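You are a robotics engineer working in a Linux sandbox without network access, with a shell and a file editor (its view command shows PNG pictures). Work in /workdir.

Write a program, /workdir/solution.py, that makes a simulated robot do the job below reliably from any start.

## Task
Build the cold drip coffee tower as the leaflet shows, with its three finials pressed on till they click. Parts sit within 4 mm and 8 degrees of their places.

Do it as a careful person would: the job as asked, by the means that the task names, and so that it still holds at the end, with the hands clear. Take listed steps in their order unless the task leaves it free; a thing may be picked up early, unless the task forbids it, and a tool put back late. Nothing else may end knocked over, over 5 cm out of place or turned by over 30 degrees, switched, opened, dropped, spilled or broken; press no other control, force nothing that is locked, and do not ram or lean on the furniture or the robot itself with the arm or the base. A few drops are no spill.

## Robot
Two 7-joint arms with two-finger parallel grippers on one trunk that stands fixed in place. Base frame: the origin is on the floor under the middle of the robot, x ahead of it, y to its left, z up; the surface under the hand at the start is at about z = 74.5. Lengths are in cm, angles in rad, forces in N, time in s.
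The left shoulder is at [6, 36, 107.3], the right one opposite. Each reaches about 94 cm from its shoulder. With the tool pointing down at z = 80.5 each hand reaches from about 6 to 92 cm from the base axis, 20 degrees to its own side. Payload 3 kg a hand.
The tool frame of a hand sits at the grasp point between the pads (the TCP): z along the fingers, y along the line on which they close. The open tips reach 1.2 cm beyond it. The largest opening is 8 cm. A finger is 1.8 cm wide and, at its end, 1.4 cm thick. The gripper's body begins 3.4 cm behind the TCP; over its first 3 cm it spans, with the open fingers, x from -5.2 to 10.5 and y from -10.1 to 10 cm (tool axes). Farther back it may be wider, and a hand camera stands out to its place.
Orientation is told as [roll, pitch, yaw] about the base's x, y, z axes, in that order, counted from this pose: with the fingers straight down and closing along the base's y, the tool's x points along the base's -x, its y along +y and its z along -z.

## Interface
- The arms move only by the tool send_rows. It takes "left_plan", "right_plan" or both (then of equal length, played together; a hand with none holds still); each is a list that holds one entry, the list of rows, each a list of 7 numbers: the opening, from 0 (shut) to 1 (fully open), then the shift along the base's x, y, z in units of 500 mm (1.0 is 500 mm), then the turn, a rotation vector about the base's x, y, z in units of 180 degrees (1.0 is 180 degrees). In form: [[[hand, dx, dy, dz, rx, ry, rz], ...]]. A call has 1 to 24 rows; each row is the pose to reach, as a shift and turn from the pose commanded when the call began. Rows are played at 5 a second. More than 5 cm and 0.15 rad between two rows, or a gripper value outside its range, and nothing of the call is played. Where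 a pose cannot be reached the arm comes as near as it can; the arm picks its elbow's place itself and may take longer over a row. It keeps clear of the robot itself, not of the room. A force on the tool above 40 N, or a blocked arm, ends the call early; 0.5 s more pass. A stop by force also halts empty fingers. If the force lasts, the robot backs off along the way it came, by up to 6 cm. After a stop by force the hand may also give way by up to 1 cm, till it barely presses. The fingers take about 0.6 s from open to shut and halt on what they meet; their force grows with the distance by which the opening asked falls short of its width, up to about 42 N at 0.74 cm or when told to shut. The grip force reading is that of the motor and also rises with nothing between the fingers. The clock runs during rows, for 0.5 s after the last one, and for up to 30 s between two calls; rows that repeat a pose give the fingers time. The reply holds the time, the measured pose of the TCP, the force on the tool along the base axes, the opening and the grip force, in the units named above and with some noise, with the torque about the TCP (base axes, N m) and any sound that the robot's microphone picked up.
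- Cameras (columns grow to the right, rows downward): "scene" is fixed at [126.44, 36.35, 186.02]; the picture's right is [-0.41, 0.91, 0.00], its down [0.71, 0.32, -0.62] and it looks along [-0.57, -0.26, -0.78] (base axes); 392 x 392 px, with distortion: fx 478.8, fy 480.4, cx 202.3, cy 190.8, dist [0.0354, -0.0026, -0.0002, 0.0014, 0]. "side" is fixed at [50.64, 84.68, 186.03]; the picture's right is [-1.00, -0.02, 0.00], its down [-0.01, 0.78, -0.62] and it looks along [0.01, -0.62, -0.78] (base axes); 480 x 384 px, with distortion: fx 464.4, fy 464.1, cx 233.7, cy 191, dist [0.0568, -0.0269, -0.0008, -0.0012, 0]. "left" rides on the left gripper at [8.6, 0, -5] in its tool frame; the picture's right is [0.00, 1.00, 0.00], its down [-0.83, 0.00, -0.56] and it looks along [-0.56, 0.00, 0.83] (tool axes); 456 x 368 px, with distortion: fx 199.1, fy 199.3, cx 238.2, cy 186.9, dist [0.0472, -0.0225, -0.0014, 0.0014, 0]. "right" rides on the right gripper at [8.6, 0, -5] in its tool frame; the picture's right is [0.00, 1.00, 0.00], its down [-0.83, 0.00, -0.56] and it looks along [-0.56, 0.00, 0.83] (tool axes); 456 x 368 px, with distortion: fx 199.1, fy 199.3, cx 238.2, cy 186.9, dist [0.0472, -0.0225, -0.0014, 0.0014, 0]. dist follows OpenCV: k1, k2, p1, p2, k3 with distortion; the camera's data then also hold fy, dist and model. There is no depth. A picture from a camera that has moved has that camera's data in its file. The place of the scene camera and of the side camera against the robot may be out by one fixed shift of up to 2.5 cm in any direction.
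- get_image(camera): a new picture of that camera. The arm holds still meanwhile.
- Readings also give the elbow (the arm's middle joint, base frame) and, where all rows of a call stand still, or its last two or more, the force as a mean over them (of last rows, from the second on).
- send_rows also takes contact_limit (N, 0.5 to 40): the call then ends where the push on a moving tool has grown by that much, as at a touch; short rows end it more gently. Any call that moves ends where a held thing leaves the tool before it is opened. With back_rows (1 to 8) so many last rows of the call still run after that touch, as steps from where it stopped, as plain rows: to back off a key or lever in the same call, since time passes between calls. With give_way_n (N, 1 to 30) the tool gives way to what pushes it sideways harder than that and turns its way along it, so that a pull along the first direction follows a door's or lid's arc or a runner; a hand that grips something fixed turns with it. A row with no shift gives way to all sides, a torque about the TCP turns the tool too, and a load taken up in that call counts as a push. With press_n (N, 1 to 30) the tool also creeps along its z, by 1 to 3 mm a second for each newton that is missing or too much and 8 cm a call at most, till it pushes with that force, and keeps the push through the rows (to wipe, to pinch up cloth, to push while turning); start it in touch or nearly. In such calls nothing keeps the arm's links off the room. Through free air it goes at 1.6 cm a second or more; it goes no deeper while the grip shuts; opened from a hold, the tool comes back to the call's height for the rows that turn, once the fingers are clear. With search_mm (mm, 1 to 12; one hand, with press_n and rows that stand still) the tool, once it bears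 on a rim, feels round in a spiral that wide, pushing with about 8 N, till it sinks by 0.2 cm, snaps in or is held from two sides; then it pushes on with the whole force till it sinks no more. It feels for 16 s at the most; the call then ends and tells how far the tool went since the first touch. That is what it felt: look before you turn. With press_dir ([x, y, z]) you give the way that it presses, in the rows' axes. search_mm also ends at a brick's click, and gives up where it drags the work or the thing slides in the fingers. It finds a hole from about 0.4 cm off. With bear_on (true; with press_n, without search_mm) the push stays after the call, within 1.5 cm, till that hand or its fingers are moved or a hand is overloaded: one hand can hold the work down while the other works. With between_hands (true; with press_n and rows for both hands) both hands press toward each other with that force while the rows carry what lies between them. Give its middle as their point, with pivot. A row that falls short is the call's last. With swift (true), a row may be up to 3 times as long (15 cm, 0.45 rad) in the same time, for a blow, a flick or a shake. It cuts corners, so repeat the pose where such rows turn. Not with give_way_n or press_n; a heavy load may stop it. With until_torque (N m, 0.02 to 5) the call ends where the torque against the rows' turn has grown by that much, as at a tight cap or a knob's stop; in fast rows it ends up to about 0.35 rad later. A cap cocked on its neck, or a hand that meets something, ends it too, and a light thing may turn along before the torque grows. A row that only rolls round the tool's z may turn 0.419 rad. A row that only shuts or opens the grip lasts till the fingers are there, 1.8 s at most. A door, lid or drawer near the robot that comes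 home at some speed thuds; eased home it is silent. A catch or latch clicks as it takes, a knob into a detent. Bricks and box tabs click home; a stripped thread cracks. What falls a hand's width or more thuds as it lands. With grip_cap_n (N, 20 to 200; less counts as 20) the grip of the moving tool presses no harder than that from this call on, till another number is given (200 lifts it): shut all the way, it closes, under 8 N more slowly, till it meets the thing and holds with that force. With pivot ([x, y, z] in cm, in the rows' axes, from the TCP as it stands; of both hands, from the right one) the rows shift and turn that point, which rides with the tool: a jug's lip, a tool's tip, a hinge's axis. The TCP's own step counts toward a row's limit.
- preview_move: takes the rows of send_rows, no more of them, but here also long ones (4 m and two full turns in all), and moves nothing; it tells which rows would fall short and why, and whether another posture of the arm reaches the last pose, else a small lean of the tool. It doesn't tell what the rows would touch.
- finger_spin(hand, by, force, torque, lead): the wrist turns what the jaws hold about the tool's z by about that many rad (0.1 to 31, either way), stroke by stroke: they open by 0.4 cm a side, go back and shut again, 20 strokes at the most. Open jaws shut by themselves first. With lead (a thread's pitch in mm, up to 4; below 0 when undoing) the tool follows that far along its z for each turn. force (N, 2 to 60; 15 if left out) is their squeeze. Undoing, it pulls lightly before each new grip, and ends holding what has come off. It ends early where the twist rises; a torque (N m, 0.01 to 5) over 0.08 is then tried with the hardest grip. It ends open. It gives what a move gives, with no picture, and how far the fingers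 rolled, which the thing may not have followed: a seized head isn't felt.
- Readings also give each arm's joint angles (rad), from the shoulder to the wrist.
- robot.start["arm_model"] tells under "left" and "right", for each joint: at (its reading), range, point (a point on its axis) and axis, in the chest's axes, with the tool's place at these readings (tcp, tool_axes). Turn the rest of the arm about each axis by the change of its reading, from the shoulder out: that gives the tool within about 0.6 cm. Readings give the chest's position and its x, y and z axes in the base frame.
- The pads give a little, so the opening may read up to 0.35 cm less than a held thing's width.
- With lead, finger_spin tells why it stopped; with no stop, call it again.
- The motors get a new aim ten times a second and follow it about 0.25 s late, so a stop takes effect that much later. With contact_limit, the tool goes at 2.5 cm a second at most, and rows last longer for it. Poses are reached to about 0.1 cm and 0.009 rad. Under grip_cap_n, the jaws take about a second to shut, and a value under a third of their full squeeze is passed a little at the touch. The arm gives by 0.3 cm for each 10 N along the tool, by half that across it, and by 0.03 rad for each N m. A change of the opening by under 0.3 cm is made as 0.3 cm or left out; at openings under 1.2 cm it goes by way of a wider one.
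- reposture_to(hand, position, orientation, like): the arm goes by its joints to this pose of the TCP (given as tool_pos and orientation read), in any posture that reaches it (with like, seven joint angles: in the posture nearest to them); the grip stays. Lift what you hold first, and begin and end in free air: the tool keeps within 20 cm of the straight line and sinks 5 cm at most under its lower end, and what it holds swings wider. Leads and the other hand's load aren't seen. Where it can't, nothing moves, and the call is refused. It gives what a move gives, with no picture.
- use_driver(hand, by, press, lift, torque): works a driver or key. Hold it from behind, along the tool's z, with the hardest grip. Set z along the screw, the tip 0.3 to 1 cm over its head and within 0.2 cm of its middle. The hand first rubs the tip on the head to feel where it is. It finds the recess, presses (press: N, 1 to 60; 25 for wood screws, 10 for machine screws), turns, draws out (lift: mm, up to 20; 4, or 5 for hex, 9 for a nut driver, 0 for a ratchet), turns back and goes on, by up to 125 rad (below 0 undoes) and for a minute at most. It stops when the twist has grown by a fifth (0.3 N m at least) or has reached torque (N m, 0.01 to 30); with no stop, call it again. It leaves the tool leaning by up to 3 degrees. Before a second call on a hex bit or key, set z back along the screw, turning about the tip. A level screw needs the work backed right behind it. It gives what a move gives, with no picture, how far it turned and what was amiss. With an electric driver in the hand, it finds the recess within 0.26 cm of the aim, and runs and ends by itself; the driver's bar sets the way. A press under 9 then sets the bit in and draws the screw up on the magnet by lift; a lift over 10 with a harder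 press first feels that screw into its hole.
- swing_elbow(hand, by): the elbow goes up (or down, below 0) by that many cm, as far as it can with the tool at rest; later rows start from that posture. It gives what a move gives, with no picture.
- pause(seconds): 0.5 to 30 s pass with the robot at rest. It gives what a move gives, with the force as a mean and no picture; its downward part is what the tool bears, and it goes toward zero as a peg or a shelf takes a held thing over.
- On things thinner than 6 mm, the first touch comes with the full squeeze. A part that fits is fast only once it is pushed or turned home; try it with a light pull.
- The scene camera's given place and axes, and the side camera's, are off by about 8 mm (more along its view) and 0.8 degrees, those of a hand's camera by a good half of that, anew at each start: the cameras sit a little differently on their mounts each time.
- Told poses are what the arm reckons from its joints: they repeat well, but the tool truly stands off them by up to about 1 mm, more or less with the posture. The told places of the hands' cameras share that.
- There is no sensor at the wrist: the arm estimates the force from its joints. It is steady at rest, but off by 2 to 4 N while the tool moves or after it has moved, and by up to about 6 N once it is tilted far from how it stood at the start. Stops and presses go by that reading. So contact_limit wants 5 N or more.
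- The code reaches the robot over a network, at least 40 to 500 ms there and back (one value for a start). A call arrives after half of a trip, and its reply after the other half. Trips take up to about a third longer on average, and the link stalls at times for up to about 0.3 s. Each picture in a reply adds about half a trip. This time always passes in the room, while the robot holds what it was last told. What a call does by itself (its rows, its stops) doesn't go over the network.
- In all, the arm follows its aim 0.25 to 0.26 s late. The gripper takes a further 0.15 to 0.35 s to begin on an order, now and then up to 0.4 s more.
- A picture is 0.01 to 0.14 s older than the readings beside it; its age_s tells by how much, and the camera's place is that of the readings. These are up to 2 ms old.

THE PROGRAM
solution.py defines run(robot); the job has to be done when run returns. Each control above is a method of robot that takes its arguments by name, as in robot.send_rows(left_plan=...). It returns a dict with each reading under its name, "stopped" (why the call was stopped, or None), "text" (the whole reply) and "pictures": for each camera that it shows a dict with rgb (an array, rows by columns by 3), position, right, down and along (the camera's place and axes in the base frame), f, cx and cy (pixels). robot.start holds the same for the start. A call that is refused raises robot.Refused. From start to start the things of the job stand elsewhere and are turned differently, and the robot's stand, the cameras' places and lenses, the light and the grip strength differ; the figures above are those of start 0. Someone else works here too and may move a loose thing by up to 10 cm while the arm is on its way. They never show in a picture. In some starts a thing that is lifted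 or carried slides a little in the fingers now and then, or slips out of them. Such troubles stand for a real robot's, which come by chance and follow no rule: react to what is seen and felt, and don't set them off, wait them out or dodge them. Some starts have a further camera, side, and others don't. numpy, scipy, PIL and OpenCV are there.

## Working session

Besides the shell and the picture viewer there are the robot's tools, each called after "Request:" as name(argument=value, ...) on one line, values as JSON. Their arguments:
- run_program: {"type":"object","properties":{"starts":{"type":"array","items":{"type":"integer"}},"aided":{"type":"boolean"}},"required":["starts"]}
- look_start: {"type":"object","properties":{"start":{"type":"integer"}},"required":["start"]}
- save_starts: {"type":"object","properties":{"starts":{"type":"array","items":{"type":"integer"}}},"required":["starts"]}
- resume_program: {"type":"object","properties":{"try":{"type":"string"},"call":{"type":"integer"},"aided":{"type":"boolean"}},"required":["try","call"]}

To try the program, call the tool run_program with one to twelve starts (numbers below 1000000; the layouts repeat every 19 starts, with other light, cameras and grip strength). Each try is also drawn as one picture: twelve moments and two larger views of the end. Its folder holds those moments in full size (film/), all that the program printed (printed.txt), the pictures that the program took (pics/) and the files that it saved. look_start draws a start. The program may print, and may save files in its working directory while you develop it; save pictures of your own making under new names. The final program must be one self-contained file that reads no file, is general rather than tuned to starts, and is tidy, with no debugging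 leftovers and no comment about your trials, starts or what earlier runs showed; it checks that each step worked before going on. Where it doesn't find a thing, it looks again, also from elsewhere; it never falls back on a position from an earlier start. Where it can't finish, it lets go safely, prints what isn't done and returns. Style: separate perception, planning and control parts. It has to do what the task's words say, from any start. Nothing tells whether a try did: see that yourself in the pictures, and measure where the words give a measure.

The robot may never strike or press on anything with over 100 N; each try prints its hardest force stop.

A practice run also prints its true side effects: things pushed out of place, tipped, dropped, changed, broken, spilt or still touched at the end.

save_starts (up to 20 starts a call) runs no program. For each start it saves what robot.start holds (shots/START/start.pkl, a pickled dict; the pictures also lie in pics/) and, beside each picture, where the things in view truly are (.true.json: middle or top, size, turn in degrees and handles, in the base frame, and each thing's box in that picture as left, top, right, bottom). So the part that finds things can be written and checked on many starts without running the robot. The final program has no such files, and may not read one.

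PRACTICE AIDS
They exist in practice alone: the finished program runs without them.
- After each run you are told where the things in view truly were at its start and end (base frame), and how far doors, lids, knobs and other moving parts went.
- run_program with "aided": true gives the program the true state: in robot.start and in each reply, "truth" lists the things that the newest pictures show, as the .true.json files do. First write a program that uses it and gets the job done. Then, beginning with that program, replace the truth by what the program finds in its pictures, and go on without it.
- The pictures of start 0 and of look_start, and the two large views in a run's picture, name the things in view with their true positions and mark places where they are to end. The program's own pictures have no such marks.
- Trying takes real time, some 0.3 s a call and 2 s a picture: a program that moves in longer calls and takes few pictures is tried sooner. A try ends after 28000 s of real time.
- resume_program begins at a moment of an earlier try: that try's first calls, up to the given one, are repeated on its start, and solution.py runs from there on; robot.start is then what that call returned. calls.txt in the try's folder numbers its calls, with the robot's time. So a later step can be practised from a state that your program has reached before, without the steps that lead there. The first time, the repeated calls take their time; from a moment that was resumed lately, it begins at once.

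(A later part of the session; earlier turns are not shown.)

Request:
run_program(starts=[1,2,3,5,6,8,9,10,14,15,16,18], aided=true)

```text
start 1: the program ran to its end; ended at 101 s after 73 calls; force stops 0; side effects: none; picture: runs/009_start1/film.png
truly, at the start (base frame, cm): drip tower base middle [54.8, 3.6, 76.3], turned -102.0 degrees; drip carafe middle [61.8, 18.6, 79.0], turned 179.0 degrees; short tower post middle [69.5, 31.6, 81.8], turned -89.0 degrees; long tower post middle [67.2, -12.4, 82.4], turned -85.0 degrees; short tower post middle [69.6, 27.1, 81.8], turned -89.0 degrees; long tower post middle [67.6, -16.9, 82.4], turned -85.0 degrees; short tower post middle [69.6, 22.6, 81.8], turned -89.0 degrees; long tower post middle [68.1, -21.4, 82.4], turned -85.0 degrees; tower deck middle [53.0, 38.6, 77.1], turned -89.0 degrees; tower deck middle [52.3, -30.1, 77.1], turned -85.0 degrees; grounds glass middle [69.5, 56.1, 77.3], turned -173.0 degrees; filter stone middle [46.8, 18.2, 78.7], turned -141.0 degrees; water flask middle [73.7, -34.6, 80.4], turned 88.0 degrees; flask lid middle [59.0, -15.7, 77.0], turned -85.0 degrees; finial middle [46.3, -12.1, 76.5], turned 38.0 degrees; finial middle [44.6, -19.5, 76.5], turned -107.0 degrees
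truly, at the end (base frame, cm): drip tower base middle [54.8, 3.6, 76.3], turned -102.0 degrees; drip carafe middle [61.8, 18.6, 79.0], turned 179.0 degrees; short tower post middle [69.5, 31.6, 81.8], turned -89.0 degrees; long tower post middle [67.2, -12.4, 82.4], turned -85.0 degrees; short tower post middle [69.6, 27.1, 81.8], turned -89.0 degrees; long tower post middle [67.6, -16.9, 82.4], turned -85.0 degrees; short tower post middle [69.6, 22.6, 81.8], turned -89.0 degrees; long tower post middle [68.1, -21.4, 82.4], turned -85.0 degrees; tower deck middle [53.0, 38.6, 77.1], turned -89.0 degrees; tower deck middle [52.3, -30.1, 77.1], turned -85.0 degrees; grounds glass middle [69.5, 56.1, 77.3], turned -173.0 degrees; filter stone middle [46.8, 18.2, 78.7], turned -141.0 degrees; water flask middle [73.7, -34.6, 80.4], turned 88.0 degrees; flask lid middle [59.0, -15.7, 77.0], turned -85.0 degrees; finial middle [46.3, -12.1, 76.5], turned 38.0 degrees; finial middle [44.6, -19.5, 76.5], turned -107.0 degrees
[-0.3, -0.84, -0.206, 2.656, -0.154, 1.318, -0.401]
[-0.457, -0.822, -0.075, 2.656, -0.059, 1.307, -0.492]

start 2: the program ran to its end; ended at 123 s after 73 calls; force stops 0; side effects: none; picture: runs/009_start2/film.png
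truly, at the start (base frame, cm): drip tower base middle [58.6, 0.5, 76.3], turned 79.0 degrees; drip carafe middle [64.7, 18.5, 79.3], turned 161.0 degrees; short tower post middle [74.2, 27.6, 81.8], turned -91.0 degrees; long tower post middle [73.0, -18.0, 82.4], turned -90.0 degrees; short tower post middle [74.1, 23.1, 81.8], turned -91.0 degrees; long tower post middle [73.0, -22.5, 82.4], turned -90.0 degrees; short tower post middle [74.0, 18.6, 81.8], turned -91.0 degrees; long tower post middle [73.0, -27.0, 82.4], turned -90.0 degrees; tower deck middle [57.9, 35.1, 77.1], turned -91.0 degrees; tower deck middle [56.5, -34.2, 77.1], turned -90.0 degrees; grounds glass middle [82.7, 31.0, 77.3], turned -130.0 degrees; filter stone middle [49.3, 23.0, 79.1], turned -15.0 degrees; water flask middle [75.6, -43.4, 80.4], turned 113.0 degrees; flask lid middle [66.3, -19.9, 77.0], turned -153.0 degrees; finial middle [58.1, -22.4, 76.5], turned -4.0 degrees; finial middle [59.8, -14.3, 75.5], turned -92.0 degrees
truly, at the end (base frame, cm): drip tower base middle [58.6, 0.5, 76.3], turned 79.0 degrees; drip carafe middle [64.7, 18.5, 79.3], turned 161.0 degrees; short tower post middle [74.2, 27.6, 81.8], turned -91.0 degrees; long tower post middle [73.0, -18.0, 82.4], turned -90.0 degrees; short tower post middle [74.1, 23.1, 81.8], turned -91.0 degrees; long tower post middle [73.0, -22.5, 82.4], turned -90.0 degrees; short tower post middle [74.0, 18.6, 81.8], turned -91.0 degrees; long tower post middle [73.0, -27.0, 82.4], turned -90.0 degrees; tower deck middle [57.9, 35.1, 77.1], turned -91.0 degrees; tower deck middle [56.5, -34.2, 77.1], turned -90.0 degrees; grounds glass middle [82.7, 31.0, 77.3], turned -130.0 degrees; filter stone middle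 [49.3, 23.0, 79.1], turned -15.0 degrees; water flask middle [75.6, -43.4, 80.4], turned 113.0 degrees; flask lid middle [66.3, -19.9, 77.0], turned -153.0 degrees; finial middle [58.1, -22.4, 76.5], turned -4.0 degrees; finial middle [59.8, -14.3, 75.5], turned -92.0 degrees
[-0.222, -0.852, -0.265, 2.653, -0.202, 1.328, -0.353]
[-0.506, -0.822, -0.037, 2.66, -0.03, 1.304, -0.524]

start 3: the program ran to its end; ended at 107 s after 73 calls; force stops 0; side effects: none; picture: runs/009_start3/film.png
truly, at the start (base frame, cm): drip tower base middle [58.9, -1.2, 76.3], turned -77.0 degrees; drip carafe middle [60.8, 13.9, 79.0], turned 69.0 degrees; short tower post middle [68.0, 27.0, 81.8], turned -90.0 degrees; long tower post middle [68.2, -17.7, 82.4], turned -89.0 degrees; short tower post middle [68.0, 22.5, 81.8], turned -90.0 degrees; long tower post middle [68.3, -22.2, 82.4], turned -89.0 degrees; short tower post middle [68.0, 18.0, 81.8], turned -90.0 degrees; long tower post middle [68.4, -26.7, 82.4], turned -89.0 degrees; tower deck middle [51.5, 34.2, 77.1], turned -90.0 degrees; tower deck middle [52.1, -34.3, 77.1], turned -89.0 degrees; grounds glass middle [75.2, 41.9, 77.7], turned 98.0 degrees; filter stone middle [47.2, 22.9, 79.1], turned -178.0 degrees; water flask middle [82.3, -38.0, 77.5], turned 92.0 degrees; flask lid middle [59.7, -20.4, 77.0], turned -89.0 degrees; finial middle [52.9, -13.5, 75.5], turned -168.0 degrees; finial middle [48.1, -23.2, 76.5], turned -116.0 degrees
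truly, at the end (base frame, cm): drip tower base middle [58.9, -1.2, 76.3], turned -77.0 degrees; drip carafe middle [60.8, 13.9, 79.0], turned 69.0 degrees; short tower post middle [68.0, 27.0, 81.8], turned -90.0 degrees; long tower post middle [68.2, -17.7, 82.4], turned -89.0 degrees; short tower post middle [68.0, 22.5, 81.8], turned -90.0 degrees; long tower post middle [68.3, -22.2, 82.4], turned -89.0 degrees; short tower post middle [68.0, 18.0, 81.8], turned -90.0 degrees; long tower post middle [68.4, -26.7, 82.4], turned -89.0 degrees; tower deck middle [51.5, 34.2, 77.1], turned -90.0 degrees; tower deck middle [52.1, -34.3, 77.1], turned -89.0 degrees; grounds glass middle [75.2, 41.9, 77.7], turned 98.0 degrees; filter stone middle [47.2, 22.9, 79.1], turned -178.0 degrees; water flask middle [82.3, -38.0, 77.5], turned 92.0 degrees; flask lid middle [59.7, -20.4, 77.0], turned -89.0 degrees; finial middle [52.9, -13.5, 75.5], turned -168.0 degrees; finial middle [48.1, -23.2, 76.5], turned -116.0 degrees
[-0.215, -0.85, -0.272, 2.651, -0.208, 1.332, -0.347]
[-0.508, -0.82, -0.035, 2.658, -0.026, 1.306, -0.522]

start 5: the program ran to its end; ended at 103 s after 73 calls; force stops 0; side effects: none; picture: runs/009_start5/film.png
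truly, at the start (base frame, cm): drip tower base middle [50.7, 9.9, 76.3], turned 75.0 degrees; drip carafe middle [48.9, 30.9, 79.3], turned -90.0 degrees; short tower post middle [63.0, 37.0, 81.8], turned -92.0 degrees; long tower post middle [64.1, -8.8, 82.4], turned -93.0 degrees; short tower post middle [63.0, 32.5, 81.8], turned -90.0 degrees; long tower post middle [63.8, -13.3, 82.4], turned -93.0 degrees; short tower post middle [63.0, 28.0, 81.8], turned -90.0 degrees; long tower post middle [63.6, -17.8, 82.4], turned -93.0 degrees; tower deck middle [46.5, 44.2, 77.1], turned -90.0 degrees; tower deck middle [46.7, -24.1, 77.1], turned -93.0 degrees; grounds glass middle [77.2, 43.9, 77.3], turned 34.0 degrees; filter stone middle [67.5, 54.2, 78.6], turned 61.0 degrees; water flask middle [59.0, -34.7, 80.4], turned -167.0 degrees; flask lid middle [55.5, -10.9, 77.0], turned -93.0 degrees; finial middle [42.8, -7.7, 76.5], turned 127.0 degrees; finial middle [57.0, -3.6, 75.5], turned 164.0 degrees
truly, at the end (base frame, cm): drip tower base middle [50.7, 9.9, 76.3], turned 75.0 degrees; drip carafe middle [48.9, 30.9, 79.3], turned -90.0 degrees; short tower post middle [63.0, 37.0, 81.8], turned -92.0 degrees; long tower post middle [64.1, -8.8, 82.4], turned -93.0 degrees; short tower post middle [63.0, 32.5, 81.8], turned -90.0 degrees; long tower post middle [63.8, -13.3, 82.4], turned -93.0 degrees; short tower post middle [63.0, 28.0, 81.8], turned -90.0 degrees; long tower post middle [63.6, -17.8, 82.4], turned -93.0 degrees; tower deck middle [46.5, 44.2, 77.1], turned -90.0 degrees; tower deck middle [46.7, -24.1, 77.1], turned -93.0 degrees; grounds glass middle [77.2, 43.9, 77.3], turned 34.0 degrees; filter stone middle [67.5, 54.2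, 78.6], turned 61.0 degrees; water flask middle [59.0, -34.7, 80.4], turned -167.0 degrees; flask lid middle [55.5, -10.9, 77.0], turned -93.0 degrees; finial middle [42.8, -7.7, 76.5], turned 127.0 degrees; finial middle [57.0, -3.6, 75.5], turned 164.0 degrees
[-0.367, -0.833, -0.15, 2.66, -0.112, 1.311, -0.438]
[-0.325, -0.838, -0.183, 2.658, -0.14, 1.316, -0.412]

start 6: the program ran to its end; ended at 130 s after 73 calls; force stops 0; side effects: none; picture: runs/009_start6/film.png
truly, at the start (base frame, cm): drip tower base middle [56.6, 11.7, 76.3], turned 27.0 degrees; drip carafe middle [57.7, 30.4, 79.3], turned 34.0 degrees; short tower post middle [65.8, 36.8, 81.8], turned -92.0 degrees; long tower post middle [68.0, -8.0, 82.4], turned -90.0 degrees; short tower post middle [65.7, 32.3, 81.8], turned -92.0 degrees; long tower post middle [68.0, -12.5, 82.4], turned -90.0 degrees; short tower post middle [65.5, 27.8, 81.8], turned -92.0 degrees; long tower post middle [68.0, -17.0, 82.4], turned -90.0 degrees; tower deck middle [49.6, 44.6, 77.1], turned -92.0 degrees; tower deck middle [51.5, -24.2, 77.1], turned -90.0 degrees; grounds glass middle [69.7, 59.9, 77.3], turned -17.0 degrees; filter stone middle [48.3, 30.3, 79.1], turned 159.0 degrees; water flask middle [81.6, -20.3, 77.5], turned 99.0 degrees; flask lid middle [59.5, -10.5, 77.0], turned -90.0 degrees; finial middle [52.0, -8.0, 76.5], turned -90.0 degrees; finial middle [52.9, -12.5, 76.5], turned -114.0 degrees
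truly, at the end (base frame, cm): drip tower base middle [56.6, 11.7, 76.3], turned 27.0 degrees; drip carafe middle [57.7, 30.4, 79.3], turned 34.0 degrees; short tower post middle [65.8, 36.8, 81.8], turned -92.0 degrees; long tower post middle [68.0, -8.0, 82.4], turned -90.0 degrees; short tower post middle [65.7, 32.3, 81.8], turned -92.0 degrees; long tower post middle [68.0, -12.5, 82.4], turned -90.0 degrees; short tower post middle [65.5, 27.8, 81.8], turned -92.0 degrees; long tower post middle [68.0, -17.0, 82.4], turned -90.0 degrees; tower deck middle [49.6, 44.6, 77.1], turned -92.0 degrees; tower deck middle [51.5, -24.2, 77.1], turned -90.0 degrees; grounds glass middle [69.7, 59.9, 77.3], turned -17.0 degrees; filter stone middle [48.3, 30.3, 79.1], turned 159.0 degrees; water flask middle [81.6, -20.3, 77.5], turned 99.0 degrees; flask lid middle [59.5, -10.5, 77.0], turned -90.0 degrees; finial middle [52.0, -8.0, 76.5], turned -90.0 degrees; finial middle [52.9, -12.5, 76.5], turned -114.0 degrees
[-0.415, -0.829, -0.11, 2.66, -0.086, 1.307, -0.464]
[-0.412, -0.829, -0.115, 2.662, -0.084, 1.306, -0.466]

start 8: the program ran to its end; ended at 112 s after 73 calls; force stops 0; side effects: none; picture: runs/009_start8/film.png
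truly, at the start (base frame, cm): drip tower base middle [37.6, 3.0, 76.3], turned -87.0 degrees; drip carafe middle [41.5, 24.1, 79.3], turned -87.0 degrees; short tower post middle [52.6, 31.2, 81.8], turned -87.0 degrees; long tower post middle [51.6, -13.1, 82.4], turned -91.0 degrees; short tower post middle [52.8, 26.7, 81.8], turned -87.0 degrees; long tower post middle [51.5, -17.6, 82.4], turned -91.0 degrees; short tower post middle [53.1, 22.2, 81.8], turned -87.0 degrees; long tower post middle [51.4, -22.1, 82.4], turned -91.0 degrees; tower deck middle [35.7, 37.4, 77.1], turned -87.0 degrees; tower deck middle [34.7, -28.9, 77.1], turned -91.0 degrees; grounds glass middle [58.6, 38.1, 77.7], turned -5.0 degrees; filter stone middle [32.5, 23.5, 79.1], turned -87.0 degrees; water flask middle [54.9, -28.1, 80.4], turned 72.0 degrees; flask lid middle [44.8, -15.8, 77.0], turned -91.0 degrees; finial middle [28.1, -18.1, 76.5], turned -111.0 degrees; finial middle [29.2, -10.8, 76.5], turned 21.0 degrees
truly, at the end (base frame, cm): drip tower base middle [37.6, 3.0, 76.3], turned -87.0 degrees; drip carafe middle [41.5, 24.1, 79.3], turned -87.0 degrees; short tower post middle [52.6, 31.2, 81.8], turned -87.0 degrees; long tower post middle [51.6, -13.1, 82.4], turned -91.0 degrees; short tower post middle [52.8, 26.7, 81.8], turned -87.0 degrees; long tower post middle [51.5, -17.6, 82.4], turned -91.0 degrees; short tower post middle [53.1, 22.2, 81.8], turned -87.0 degrees; long tower post middle [51.4, -22.1, 82.4], turned -91.0 degrees; tower deck middle [35.7, 37.4, 77.1], turned -87.0 degrees; tower deck middle [34.7, -28.9, 77.1], turned -91.0 degrees; grounds glass middle [58.6, 38.1, 77.7], turned -5.0 degrees; filter stone middle [32.5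, 23.5, 79.1], turned -87.0 degrees; water flask middle [54.9, -28.1, 80.4], turned 72.0 degrees; flask lid middle [44.8, -15.8, 77.0], turned -91.0 degrees; finial middle [28.1, -18.1, 76.5], turned -111.0 degrees; finial middle [29.2, -10.8, 76.5], turned 21.0 degrees
[-0.223, -0.855, -0.265, 2.655, -0.201, 1.325, -0.349]
[-0.278, -0.841, -0.222, 2.656, -0.166, 1.318, -0.386]

start 9: the program ran to its end; ended at 135 s after 73 calls; force stops 0; side effects: none; picture: runs/009_start9/film.png
truly, at the start (base frame, cm): drip tower base middle [39.2, 0.9, 76.3], turned 63.0 degrees; drip carafe middle [43.3, 20.8, 79.3], turned -93.0 degrees; short tower post middle [55.1, 26.6, 81.8], turned -96.0 degrees; long tower post middle [54.9, -17.1, 82.4], turned -94.0 degrees; short tower post middle [54.9, 22.1, 81.8], turned -93.0 degrees; long tower post middle [54.6, -21.6, 82.4], turned -94.0 degrees; short tower post middle [54.6, 17.6, 81.8], turned -93.0 degrees; long tower post middle [54.3, -26.1, 82.4], turned -94.0 degrees; tower deck middle [39.1, 34.8, 77.1], turned -93.0 degrees; tower deck middle [37.3, -32.1, 77.1], turned -94.0 degrees; grounds glass middle [60.9, 28.1, 77.3], turned 21.0 degrees; filter stone middle [27.9, 21.6, 78.6], turned 172.0 degrees; water flask middle [47.8, -25.4, 78.8], turned 14.0 degrees; flask lid middle [45.9, -17.9, 77.0], turned -95.0 degrees; finial middle [27.2, -19.0, 75.5], turned -158.0 degrees; finial middle [39.5, -17.3, 76.5], turned -127.0 degrees
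truly, at the end (base frame, cm): drip tower base middle [39.2, 0.9, 76.3], turned 63.0 degrees; drip carafe middle [43.3, 20.8, 79.3], turned -93.0 degrees; short tower post middle [55.1, 26.6, 81.8], turned -96.0 degrees; long tower post middle [54.9, -17.1, 82.4], turned -94.0 degrees; short tower post middle [54.9, 22.1, 81.8], turned -93.0 degrees; long tower post middle [54.6, -21.6, 82.4], turned -94.0 degrees; short tower post middle [54.6, 17.6, 81.8], turned -93.0 degrees; long tower post middle [54.3, -26.1, 82.4], turned -94.0 degrees; tower deck middle [39.1, 34.8, 77.1], turned -93.0 degrees; tower deck middle [37.3, -32.1, 77.1], turned -94.0 degrees; grounds glass middle [60.9, 28.1, 77.3], turned 21.0 degrees; filter stone middle [27.9, 21.6, 78.6], turned 172.0 degrees; water flask middle [47.8, -25.4, 78.8], turned 14.0 degrees; flask lid middle [45.9, -17.9, 77.0], turned -95.0 degrees; finial middle [27.2, -19.0, 75.5], turned -158.0 degrees; finial middle [39.5, -17.3, 76.5], turned -127.0 degrees
[-0.204, -0.859, -0.279, 2.655, -0.215, 1.328, -0.339]
[-0.284, -0.846, -0.215, 2.66, -0.164, 1.316, -0.387]

start 10: the program ran to its end; ended at 109 s after 73 calls; force stops 0; side effects: none; picture: runs/009_start10/film.png
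truly, at the start (base frame, cm): drip tower base middle [45.7, -1.3, 76.3], turned -104.0 degrees; drip carafe middle [49.8, 16.6, 79.3], turned 157.0 degrees; short tower post middle [58.7, 27.2, 81.8], turned -93.0 degrees; long tower post middle [58.0, -18.0, 82.4], turned -90.0 degrees; short tower post middle [58.4, 22.7, 81.8], turned -93.0 degrees; long tower post middle [58.0, -22.5, 82.4], turned -90.0 degrees; short tower post middle [58.2, 18.2, 81.8], turned -93.0 degrees; long tower post middle [58.0, -27.0, 82.4], turned -90.0 degrees; tower deck middle [42.6, 35.3, 77.1], turned -93.0 degrees; tower deck middle [41.5, -34.2, 77.1], turned -90.0 degrees; grounds glass middle [59.7, 32.8, 79.9], turned -87.0 degrees; filter stone middle [37.7, 18.4, 79.1], turned 167.0 degrees; water flask middle [72.1, -41.8, 77.5], turned 73.0 degrees; flask lid middle [49.5, -20.5, 77.0], turned -90.0 degrees; finial middle [47.5, -13.1, 75.5], turned 19.0 degrees; finial middle [39.3, -20.6, 76.5], turned -90.0 degrees
truly, at the end (base frame, cm): drip tower base middle [45.7, -1.3, 76.3], turned -104.0 degrees; drip carafe middle [49.8, 16.6, 79.3], turned 157.0 degrees; short tower post middle [58.7, 27.2, 81.8], turned -93.0 degrees; long tower post middle [58.0, -18.0, 82.4], turned -90.0 degrees; short tower post middle [58.4, 22.7, 81.8], turned -93.0 degrees; long tower post middle [58.0, -22.5, 82.4], turned -90.0 degrees; short tower post middle [58.2, 18.2, 81.8], turned -93.0 degrees; long tower post middle [58.0, -27.0, 82.4], turned -90.0 degrees; tower deck middle [42.6, 35.3, 77.1], turned -93.0 degrees; tower deck middle [41.5, -34.2, 77.1], turned -90.0 degrees; grounds glass middle [59.7, 32.8, 79.9], turned -87.0 degrees; filter stone middle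 [37.7, 18.4, 79.1], turned 167.0 degrees; water flask middle [72.1, -41.8, 77.5], turned 73.0 degrees; flask lid middle [49.5, -20.5, 77.0], turned -90.0 degrees; finial middle [47.5, -13.1, 75.5], turned 19.0 degrees; finial middle [39.3, -20.6, 76.5], turned -90.0 degrees
[-0.122, -0.876, -0.342, 2.649, -0.267, 1.346, -0.284]
[-0.351, -0.831, -0.164, 2.656, -0.119, 1.312, -0.431]

start 14: the program ran to its end; ended at 107 s after 73 calls; force stops 0; side effects: none; picture: runs/009_start14/film.png
truly, at the start (base frame, cm): drip tower base middle [43.7, 2.8, 76.3], turned 178.0 degrees; drip carafe middle [49.5, 26.8, 79.3], turned -95.0 degrees; short tower post middle [61.6, 32.2, 81.8], turned -95.0 degrees; long tower post middle [58.0, -13.0, 82.4], turned -90.0 degrees; short tower post middle [61.1, 27.7, 81.8], turned -95.0 degrees; long tower post middle [58.0, -17.5, 82.4], turned -90.0 degrees; short tower post middle [60.7, 23.2, 81.8], turned -95.0 degrees; long tower post middle [58.0, -22.0, 82.4], turned -90.0 degrees; tower deck middle [45.8, 40.9, 77.1], turned -95.0 degrees; tower deck middle [41.5, -29.2, 77.1], turned -90.0 degrees; grounds glass middle [61.1, 43.3, 80.1], turned -95.0 degrees; filter stone middle [40.8, 24.3, 79.1], turned 76.0 degrees; water flask middle [71.1, -28.4, 77.5], turned 107.0 degrees; flask lid middle [49.5, -15.5, 77.0], turned -90.0 degrees; finial middle [53.5, -9.4, 75.5], turned 44.0 degrees; finial middle [42.4, -18.0, 76.5], turned 110.0 degrees
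truly, at the end (base frame, cm): drip tower base middle [43.7, 2.8, 76.3], turned 178.0 degrees; drip carafe middle [49.5, 26.8, 79.3], turned -95.0 degrees; short tower post middle [61.6, 32.2, 81.8], turned -95.0 degrees; long tower post middle [58.0, -13.0, 82.4], turned -90.0 degrees; short tower post middle [61.1, 27.7, 81.8], turned -95.0 degrees; long tower post middle [58.0, -17.5, 82.4], turned -90.0 degrees; short tower post middle [60.7, 23.2, 81.8], turned -95.0 degrees; long tower post middle [58.0, -22.0, 82.4], turned -90.0 degrees; tower deck middle [45.8, 40.9, 77.1], turned -95.0 degrees; tower deck middle [41.5, -29.2, 77.1], turned -90.0 degrees; grounds glass middle [61.1, 43.3, 80.1], turned -95.0 degrees; filter stone middle [40.8, 24.3, 79.1], turned 76.0 degrees; water flask middle [71.1, -28.4, 77.5], turned 107.0 degrees; flask lid middle [49.5, -15.5, 77.0], turned -90.0 degrees; finial middle [53.5, -9.4, 75.5], turned 44.0 degrees; finial middle [42.4, -18.0, 76.5], turned 110.0 degrees
[-0.243, -0.852, -0.248, 2.656, -0.192, 1.323, -0.36]
[-0.332, -0.838, -0.178, 2.658, -0.133, 1.312, -0.421]

start 15: the program ran to its end; ended at 104 s after 73 calls; force stops 0; side effects: none; picture: runs/009_start15/film.png
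truly, at the start (base frame, cm): drip tower base middle [52.6, 9.2, 76.3], turned -103.0 degrees; drip carafe middle [56.4, 29.7, 79.3], turned 67.0 degrees; short tower post middle [65.2, 35.0, 81.8], turned -95.0 degrees; long tower post middle [63.0, -8.0, 82.4], turned -90.0 degrees; short tower post middle [64.8, 30.5, 81.8], turned -95.0 degrees; long tower post middle [63.0, -12.5, 82.4], turned -90.0 degrees; short tower post middle [64.4, 26.0, 81.8], turned -95.0 degrees; long tower post middle [63.0, -17.0, 82.4], turned -90.0 degrees; tower deck middle [49.4, 43.5, 77.1], turned -95.0 degrees; tower deck middle [46.5, -24.2, 77.1], turned -90.0 degrees; grounds glass middle [60.9, 55.3, 77.7], turned 154.0 degrees; filter stone middle [40.0, 29.9, 79.1], turned 146.0 degrees; water flask middle [63.3, -35.4, 80.4], turned 16.0 degrees; flask lid middle [54.5, -10.5, 77.0], turned -90.0 degrees; finial middle [58.5, -3.1, 75.5], turned -10.0 degrees; finial middle [44.4, -14.1, 76.5], turned -93.0 degrees
truly, at the end (base frame, cm): drip tower base middle [52.6, 9.2, 76.3], turned -103.0 degrees; drip carafe middle [56.4, 29.7, 79.3], turned 67.0 degrees; short tower post middle [65.2, 35.0, 81.8], turned -95.0 degrees; long tower post middle [63.0, -8.0, 82.4], turned -90.0 degrees; short tower post middle [64.8, 30.5, 81.8], turned -95.0 degrees; long tower post middle [63.0, -12.5, 82.4], turned -90.0 degrees; short tower post middle [64.4, 26.0, 81.8], turned -95.0 degrees; long tower post middle [63.0, -17.0, 82.4], turned -90.0 degrees; tower deck middle [49.4, 43.5, 77.1], turned -95.0 degrees; tower deck middle [46.5, -24.2, 77.1], turned -90.0 degrees; grounds glass middle [60.9, 55.3, 77.7], turned 154.0 degrees; filter stone middle [40.0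, 29.9, 79.1], turned 146.0 degrees; water flask middle [63.3, -35.4, 80.4], turned 16.0 degrees; flask lid middle [54.5, -10.5, 77.0], turned -90.0 degrees; finial middle [58.5, -3.1, 75.5], turned -10.0 degrees; finial middle [44.4, -14.1, 76.5], turned -93.0 degrees
[-0.386, -0.834, -0.136, 2.66, -0.101, 1.307, -0.454]
[-0.382, -0.829, -0.14, 2.658, -0.101, 1.311, -0.454]

start 16: the program ran to its end; ended at 101 s after 73 calls; force stops 0; side effects: none; picture: runs/009_start16/film.png
truly, at the start (base frame, cm): drip tower base middle [57.2, 10.9, 76.3], turned -155.0 degrees; drip carafe middle [63.0, 30.7, 79.3], turned -135.0 degrees; short tower post middle [70.4, 37.7, 81.8], turned -88.0 degrees; long tower post middle [72.7, -8.5, 82.4], turned -91.0 degrees; short tower post middle [70.6, 33.2, 81.8], turned -88.0 degrees; long tower post middle [72.6, -13.0, 82.4], turned -91.0 degrees; short tower post middle [70.7, 28.7, 81.8], turned -88.0 degrees; long tower post middle [72.6, -17.5, 82.4], turned -91.0 degrees; tower deck middle [53.7, 44.3, 77.1], turned -88.0 degrees; tower deck middle [55.9, -24.4, 77.1], turned -91.0 degrees; grounds glass middle [77.1, 47.1, 77.8], turned -18.0 degrees; filter stone middle [46.9, 28.8, 79.1], turned 117.0 degrees; water flask middle [69.5, -34.5, 80.4], turned -115.0 degrees; flask lid middle [65.6, -11.0, 77.0], turned -173.0 degrees; finial middle [56.7, -8.2, 76.5], turned -91.0 degrees; finial middle [55.0, -12.3, 76.5], turned 84.0 degrees
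truly, at the end (base frame, cm): drip tower base middle [57.2, 10.9, 76.3], turned -155.0 degrees; drip carafe middle [63.0, 30.7, 79.3], turned -135.0 degrees; short tower post middle [70.4, 37.7, 81.8], turned -88.0 degrees; long tower post middle [72.7, -8.5, 82.4], turned -91.0 degrees; short tower post middle [70.6, 33.2, 81.8], turned -88.0 degrees; long tower post middle [72.6, -13.0, 82.4], turned -91.0 degrees; short tower post middle [70.7, 28.7, 81.8], turned -88.0 degrees; long tower post middle [72.6, -17.5, 82.4], turned -91.0 degrees; tower deck middle [53.7, 44.3, 77.1], turned -88.0 degrees; tower deck middle [55.9, -24.4, 77.1], turned -91.0 degrees; grounds glass middle [77.1, 47.1, 77.8], turned -18.0 degrees; filter stone middle [46.9, 28.8, 79.1], turned 117.0 degrees; water flask middle [69.5, -34.5, 80.4], turned -115.0 degrees; flask lid middle [65.6, -11.0, 77.0], turned -173.0 degrees; finial middle [56.7, -8.2, 76.5], turned -91.0 degrees; finial middle [55.0, -12.3, 76.5], turned 84.0 degrees
[-0.401, -0.831, -0.122, 2.66, -0.093, 1.309, -0.463]
[-0.375, -0.833, -0.145, 2.658, -0.105, 1.311, -0.449]

start 18: the program ran to its end; ended at 111 s after 73 calls; force stops 0; side effects: none; picture: runs/009_start18/film.png
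truly, at the start (base frame, cm): drip tower base middle [49.7, 16.0, 76.3], turned -97.0 degrees; drip carafe middle [50.8, 31.5, 79.3], turned -75.0 degrees; short tower post middle [60.5, 42.2, 81.8], turned -93.0 degrees; long tower post middle [65.6, -4.6, 82.4], turned -96.0 degrees; short tower post middle [60.3, 37.7, 81.8], turned -93.0 degrees; long tower post middle [65.1, -9.1, 82.4], turned -96.0 degrees; short tower post middle [60.1, 33.2, 81.8], turned -93.0 degrees; long tower post middle [64.7, -13.6, 82.4], turned -96.0 degrees; tower deck middle [44.3, 50.1, 77.1], turned -93.0 degrees; tower deck middle [47.5, -19.0, 77.1], turned -96.0 degrees; grounds glass middle [63.5, 48.3, 79.9], turned -83.0 degrees; filter stone middle [42.3, 29.5, 78.6], turned 94.0 degrees; water flask middle [75.7, -28.6, 77.5], turned -114.0 degrees; flask lid middle [56.9, -6.2, 77.0], turned -96.0 degrees; finial middle [45.8, 5.0, 75.5], turned -179.0 degrees; finial middle [44.5, -4.9, 76.5], turned 98.0 degrees
truly, at the end (base frame, cm): drip tower base middle [49.7, 16.0, 76.3], turned -97.0 degrees; drip carafe middle [50.8, 31.5, 79.3], turned -75.0 degrees; short tower post middle [60.5, 42.2, 81.8], turned -93.0 degrees; long tower post middle [65.6, -4.6, 82.4], turned -96.0 degrees; short tower post middle [60.3, 37.7, 81.8], turned -93.0 degrees; long tower post middle [65.1, -9.1, 82.4], turned -96.0 degrees; short tower post middle [60.1, 33.2, 81.8], turned -93.0 degrees; long tower post middle [64.7, -13.6, 82.4], turned -96.0 degrees; tower deck middle [44.3, 50.1, 77.1], turned -93.0 degrees; tower deck middle [47.5, -19.0, 77.1], turned -96.0 degrees; grounds glass middle [63.5, 48.3, 79.9], turned -83.0 degrees; filter stone middle [42.3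, 29.5, 78.6], turned 94.0 degrees; water flask middle [75.7, -28.6, 77.5], turned -114.0 degrees; flask lid middle [56.9, -6.2, 77.0], turned -96.0 degrees; finial middle [45.8, 5.0, 75.5], turned -179.0 degrees; finial middle [44.5, -4.9, 76.5], turned 98.0 degrees
[-0.463, -0.824, -0.073, 2.66, -0.054, 1.306, -0.496]
[-0.236, -0.852, -0.253, 2.656, -0.195, 1.323, -0.36]
```

```bash
cd /workdir && ls && cat explib.py && cat geo.py && cat solution.py
```

```text
__pycache__
ba.py
cam.py
explib.py
geo.py
mounts.pkl
ph.py
pics
prof.py
runs
sheet.py
shots
show.py
solution.py
start0
t1.py
t2.py
t3.py
up.py
v
import numpy as np, os, sys, pickle, time, json
from scipy.spatial.transform import Rotation as Rot
R0=np.diag([-1.,1.,-1.])
CAMT=np.array([8.6,0,-5.]); CAMR=np.array([[0,1,0],[-.8272,0,-.562],[-.562,0,.8272]]).T
def rpy(o): return Rot.from_euler('xyz',o).as_matrix()@R0
def ypr(yaw,pitch=0,roll=0): return rpy(np.radians([roll,pitch,yaw]))
def campose(p,along,down):
    along=np.array(along,float);along/=np.linalg.norm(along)
    down=np.array(down,float);down-=along*(down@along);down/=np.linalg.norm(down)
    Rc=np.array([np.cross(down,along),down,along]).T
    R=Rc@CAMR.T
    return np.array(p)-R@CAMT,R
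def look(target,dist,yaw,pitch=0,up=0.0,roll=0):
    R=ypr(yaw,pitch,roll); Rc=R@CAMR
    d=Rc@np.array([0,-up,1.]); d/=np.linalg.norm(d)
    return np.array(target)-d*dist-R@CAMT,R
LOG=[]
def save(): pickle.dump(LOG,open('log.pkl','wb'))
class H:
    def __init__(s,robot,side):
        s.r=robot; s.side=side; s.last=robot.start; s.open=robot.start[side+'_finger_gap']/8.01; s.open=min(1,s.open); s.verbose=False
        s.p,s.R=s.pose()
    def pose(s):
        return np.array(s.last[s.side+'_tool_pos']), rpy(s.last[s.side+'_orientation'])
    def show(s,tag=''):
        l=s.last;k=s.side
        print(k[0],tag,'st',(l['stopped'] or '-')[:75],l[k+'_tool_pos'],l[k+'_orientation'],'cmd',np.round(s.p,2),'F',l[k+'_force'],'gap',l[k+'_finger_gap'],l[k+'_gripper_force'],'t',l['time_s'],l.get('sound',''))
    def go(s,p,R=None,step=4.0,**kw):
        if R is None:R=s.R
        p0,Rr=s.p,s.R; d=np.array(p)-p0; w=Rot.from_matrix(R@Rr.T).as_rotvec()
        n=max(1,int(np.ceil(max(np.linalg.norm(d)/step,np.linalg.norm(w)/0.13))))
        k=0
        while k<n:
            m=min(23,n-k)
            rows=[[s.open,*(d*(i+1)/n/50),*(w*(i+1)/n/np.pi)] for i in range(m)]
            rows.append(rows[-1])
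            s.last=s.r.send_rows(**{s.side+'_plan':[rows]},**kw); k+=m
            if s.last['stopped']: break
        s.p,s.R=np.array(p,float),R
        if s.verbose or s.last['stopped']: s.show()
        if s.last['stopped'] or np.linalg.norm(s.pose()[0]-s.p)>0.5: 
            print('  >>',[x for x in extra(s.last) if not x.startswith('stopped')]); s.p,s.R=s.pose()
    def grip(s,o,**kw):
        s.open=o
        s.last=s.r.send_rows(**{s.side+'_plan':[[[o,0,0,0,0,0,0]]]},**kw)
        if s.verbose: s.show('grip')
    def pic(s,tag='',cam=None):
        r=s.r.get_image(camera=cam or s.side)
        LOG.append(dict(tag=tag,side=cam or s.side,pic=r['pictures'][cam or s.side],truth=r.get('truth'),read={k:v for k,v in s.last.items() if k not in('pictures','truth','text')},cmd=(s.p,s.R)))
        return r
def things(r):
    t=r['truth']; T={}
    for x in (t['things'] if isinstance(t,dict) else t): T.setdefault(x['name'],[]).append(x)
    return T
def extra(r): return [x for x in r['text'].split('\n') if not x.startswith(('left_','right_','chest','time_s','left joints','right joints'))]
def press(h,n=8,rows=5,**kw):
    h.last=h.r.send_rows(**{h.side+'_plan':[[[h.open,0,0,0,0,0,0]]*rows]},press_n=n,**kw); h.show('press');print('  >>',extra(h.last)); h.p,h.R=h.pose()
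import numpy as np,cv2,pickle
from scipy.spatial.transform import Rotation as Rot
class View:
    def __init__(s,pic,mount=np.zeros(6)):
        s.rgb=pic['rgb']; s.p0=np.array(pic['position'],float)
        R=np.array([pic['right'],pic['down'],pic['along']],float).T
        u,_,vt=np.linalg.svd(R); s.R0=u@vt
        s.f=np.array([pic['f'],pic.get('fy',pic['f'])]); s.c=np.array([pic['cx'],pic['cy']]); s.D=np.array(pic['dist'],float)
        s.K=np.array([[s.f[0],0,s.c[0]],[0,s.f[1],s.c[1]],[0,0,1]])
        s.set(mount)
    def set(s,m):
        s.p=s.p0+s.R0@m[:3]; s.R=s.R0@Rot.from_rotvec(m[3:6]).as_matrix()
    def proj(s,P):
        q=(P-s.p)@s.R; z=np.maximum(q[...,2],1e-3); x=q[...,0]/z;y=q[...,1]/z
        r2=np.minimum(x*x+y*y,2.6);k1,k2,p1,p2,k3=s.D
        k=1+r2*(k1+r2*(k2+r2*k3))
        return np.stack([x*k+2*p1*x*y+p2*(r2+2*x*x),y*k+p1*(r2+2*y*y)+2*p2*x*y],-1)*s.f+s.c
    def norm(s,uv):
        n=cv2.undistortPointsIter(np.array(uv,float).reshape(-1,1,2),s.K,s.D,None,None,(3,20,1e-6)).reshape(-1,2)
        return np.c_[n,np.ones(len(n))]
    def ray(s,uv):
        r=s.norm(uv)@s.R.T
        return r/np.linalg.norm(r,axis=1)[:,None]
    def onz(s,uv,z):
        r=s.ray(uv); return s.p+r*((z-s.p[2])/r[:,2])[:,None]
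def load(run): return pickle.load(open(f'runs/{run}/log.pkl','rb'))
import sys; sys.path.insert(0,'/workdir')
from explib import *
def run(robot):
    T=things(robot.start); base=np.array(T['drip tower base'][0]['centre'])
    L=H(robot,'left');R=H(robot,'right')
    L.go((*L.p[:2],110));R.go((*R.p[:2],110))
    R.go((32,-52,112))
    for h,s in((L,1),(R,-1)):
        for x,y,yaw,pitch in[(58,10,0,10),(36,10,0,5),(36,42,0,5),(58,45,0,10),(62,55,-80,0),(70,32,-150,0),(45,50,-70,10),(45,8,60,5),(66,12,50,15)]:
            h.go((x,s*y,108),ypr(s*yaw,pitch)); h.pic('survey')
        for d,yaw,pitch,up in[(24,60,5,0.1),(24,0,20,0),(22,-50,0,0.1),(24,-100,0,0.1),(22,0,-10,0.3)]:
            p,Rm=look(base,d,s*yaw,pitch,up); h.go((*p[:2],max(p[2],h.p[2]) if yaw==60 else p[2]),Rm);h.go(p); h.pic('cal')
        h.go((*h.p[:2],110)); h.go((32,s*52,112),ypr(0)); print(h.last[h.side+'_joint angles'])
    pickle.dump([{k:v for k,v in l.items() if k!='truth'} for l in LOG],open('log.pkl','wb'))
```

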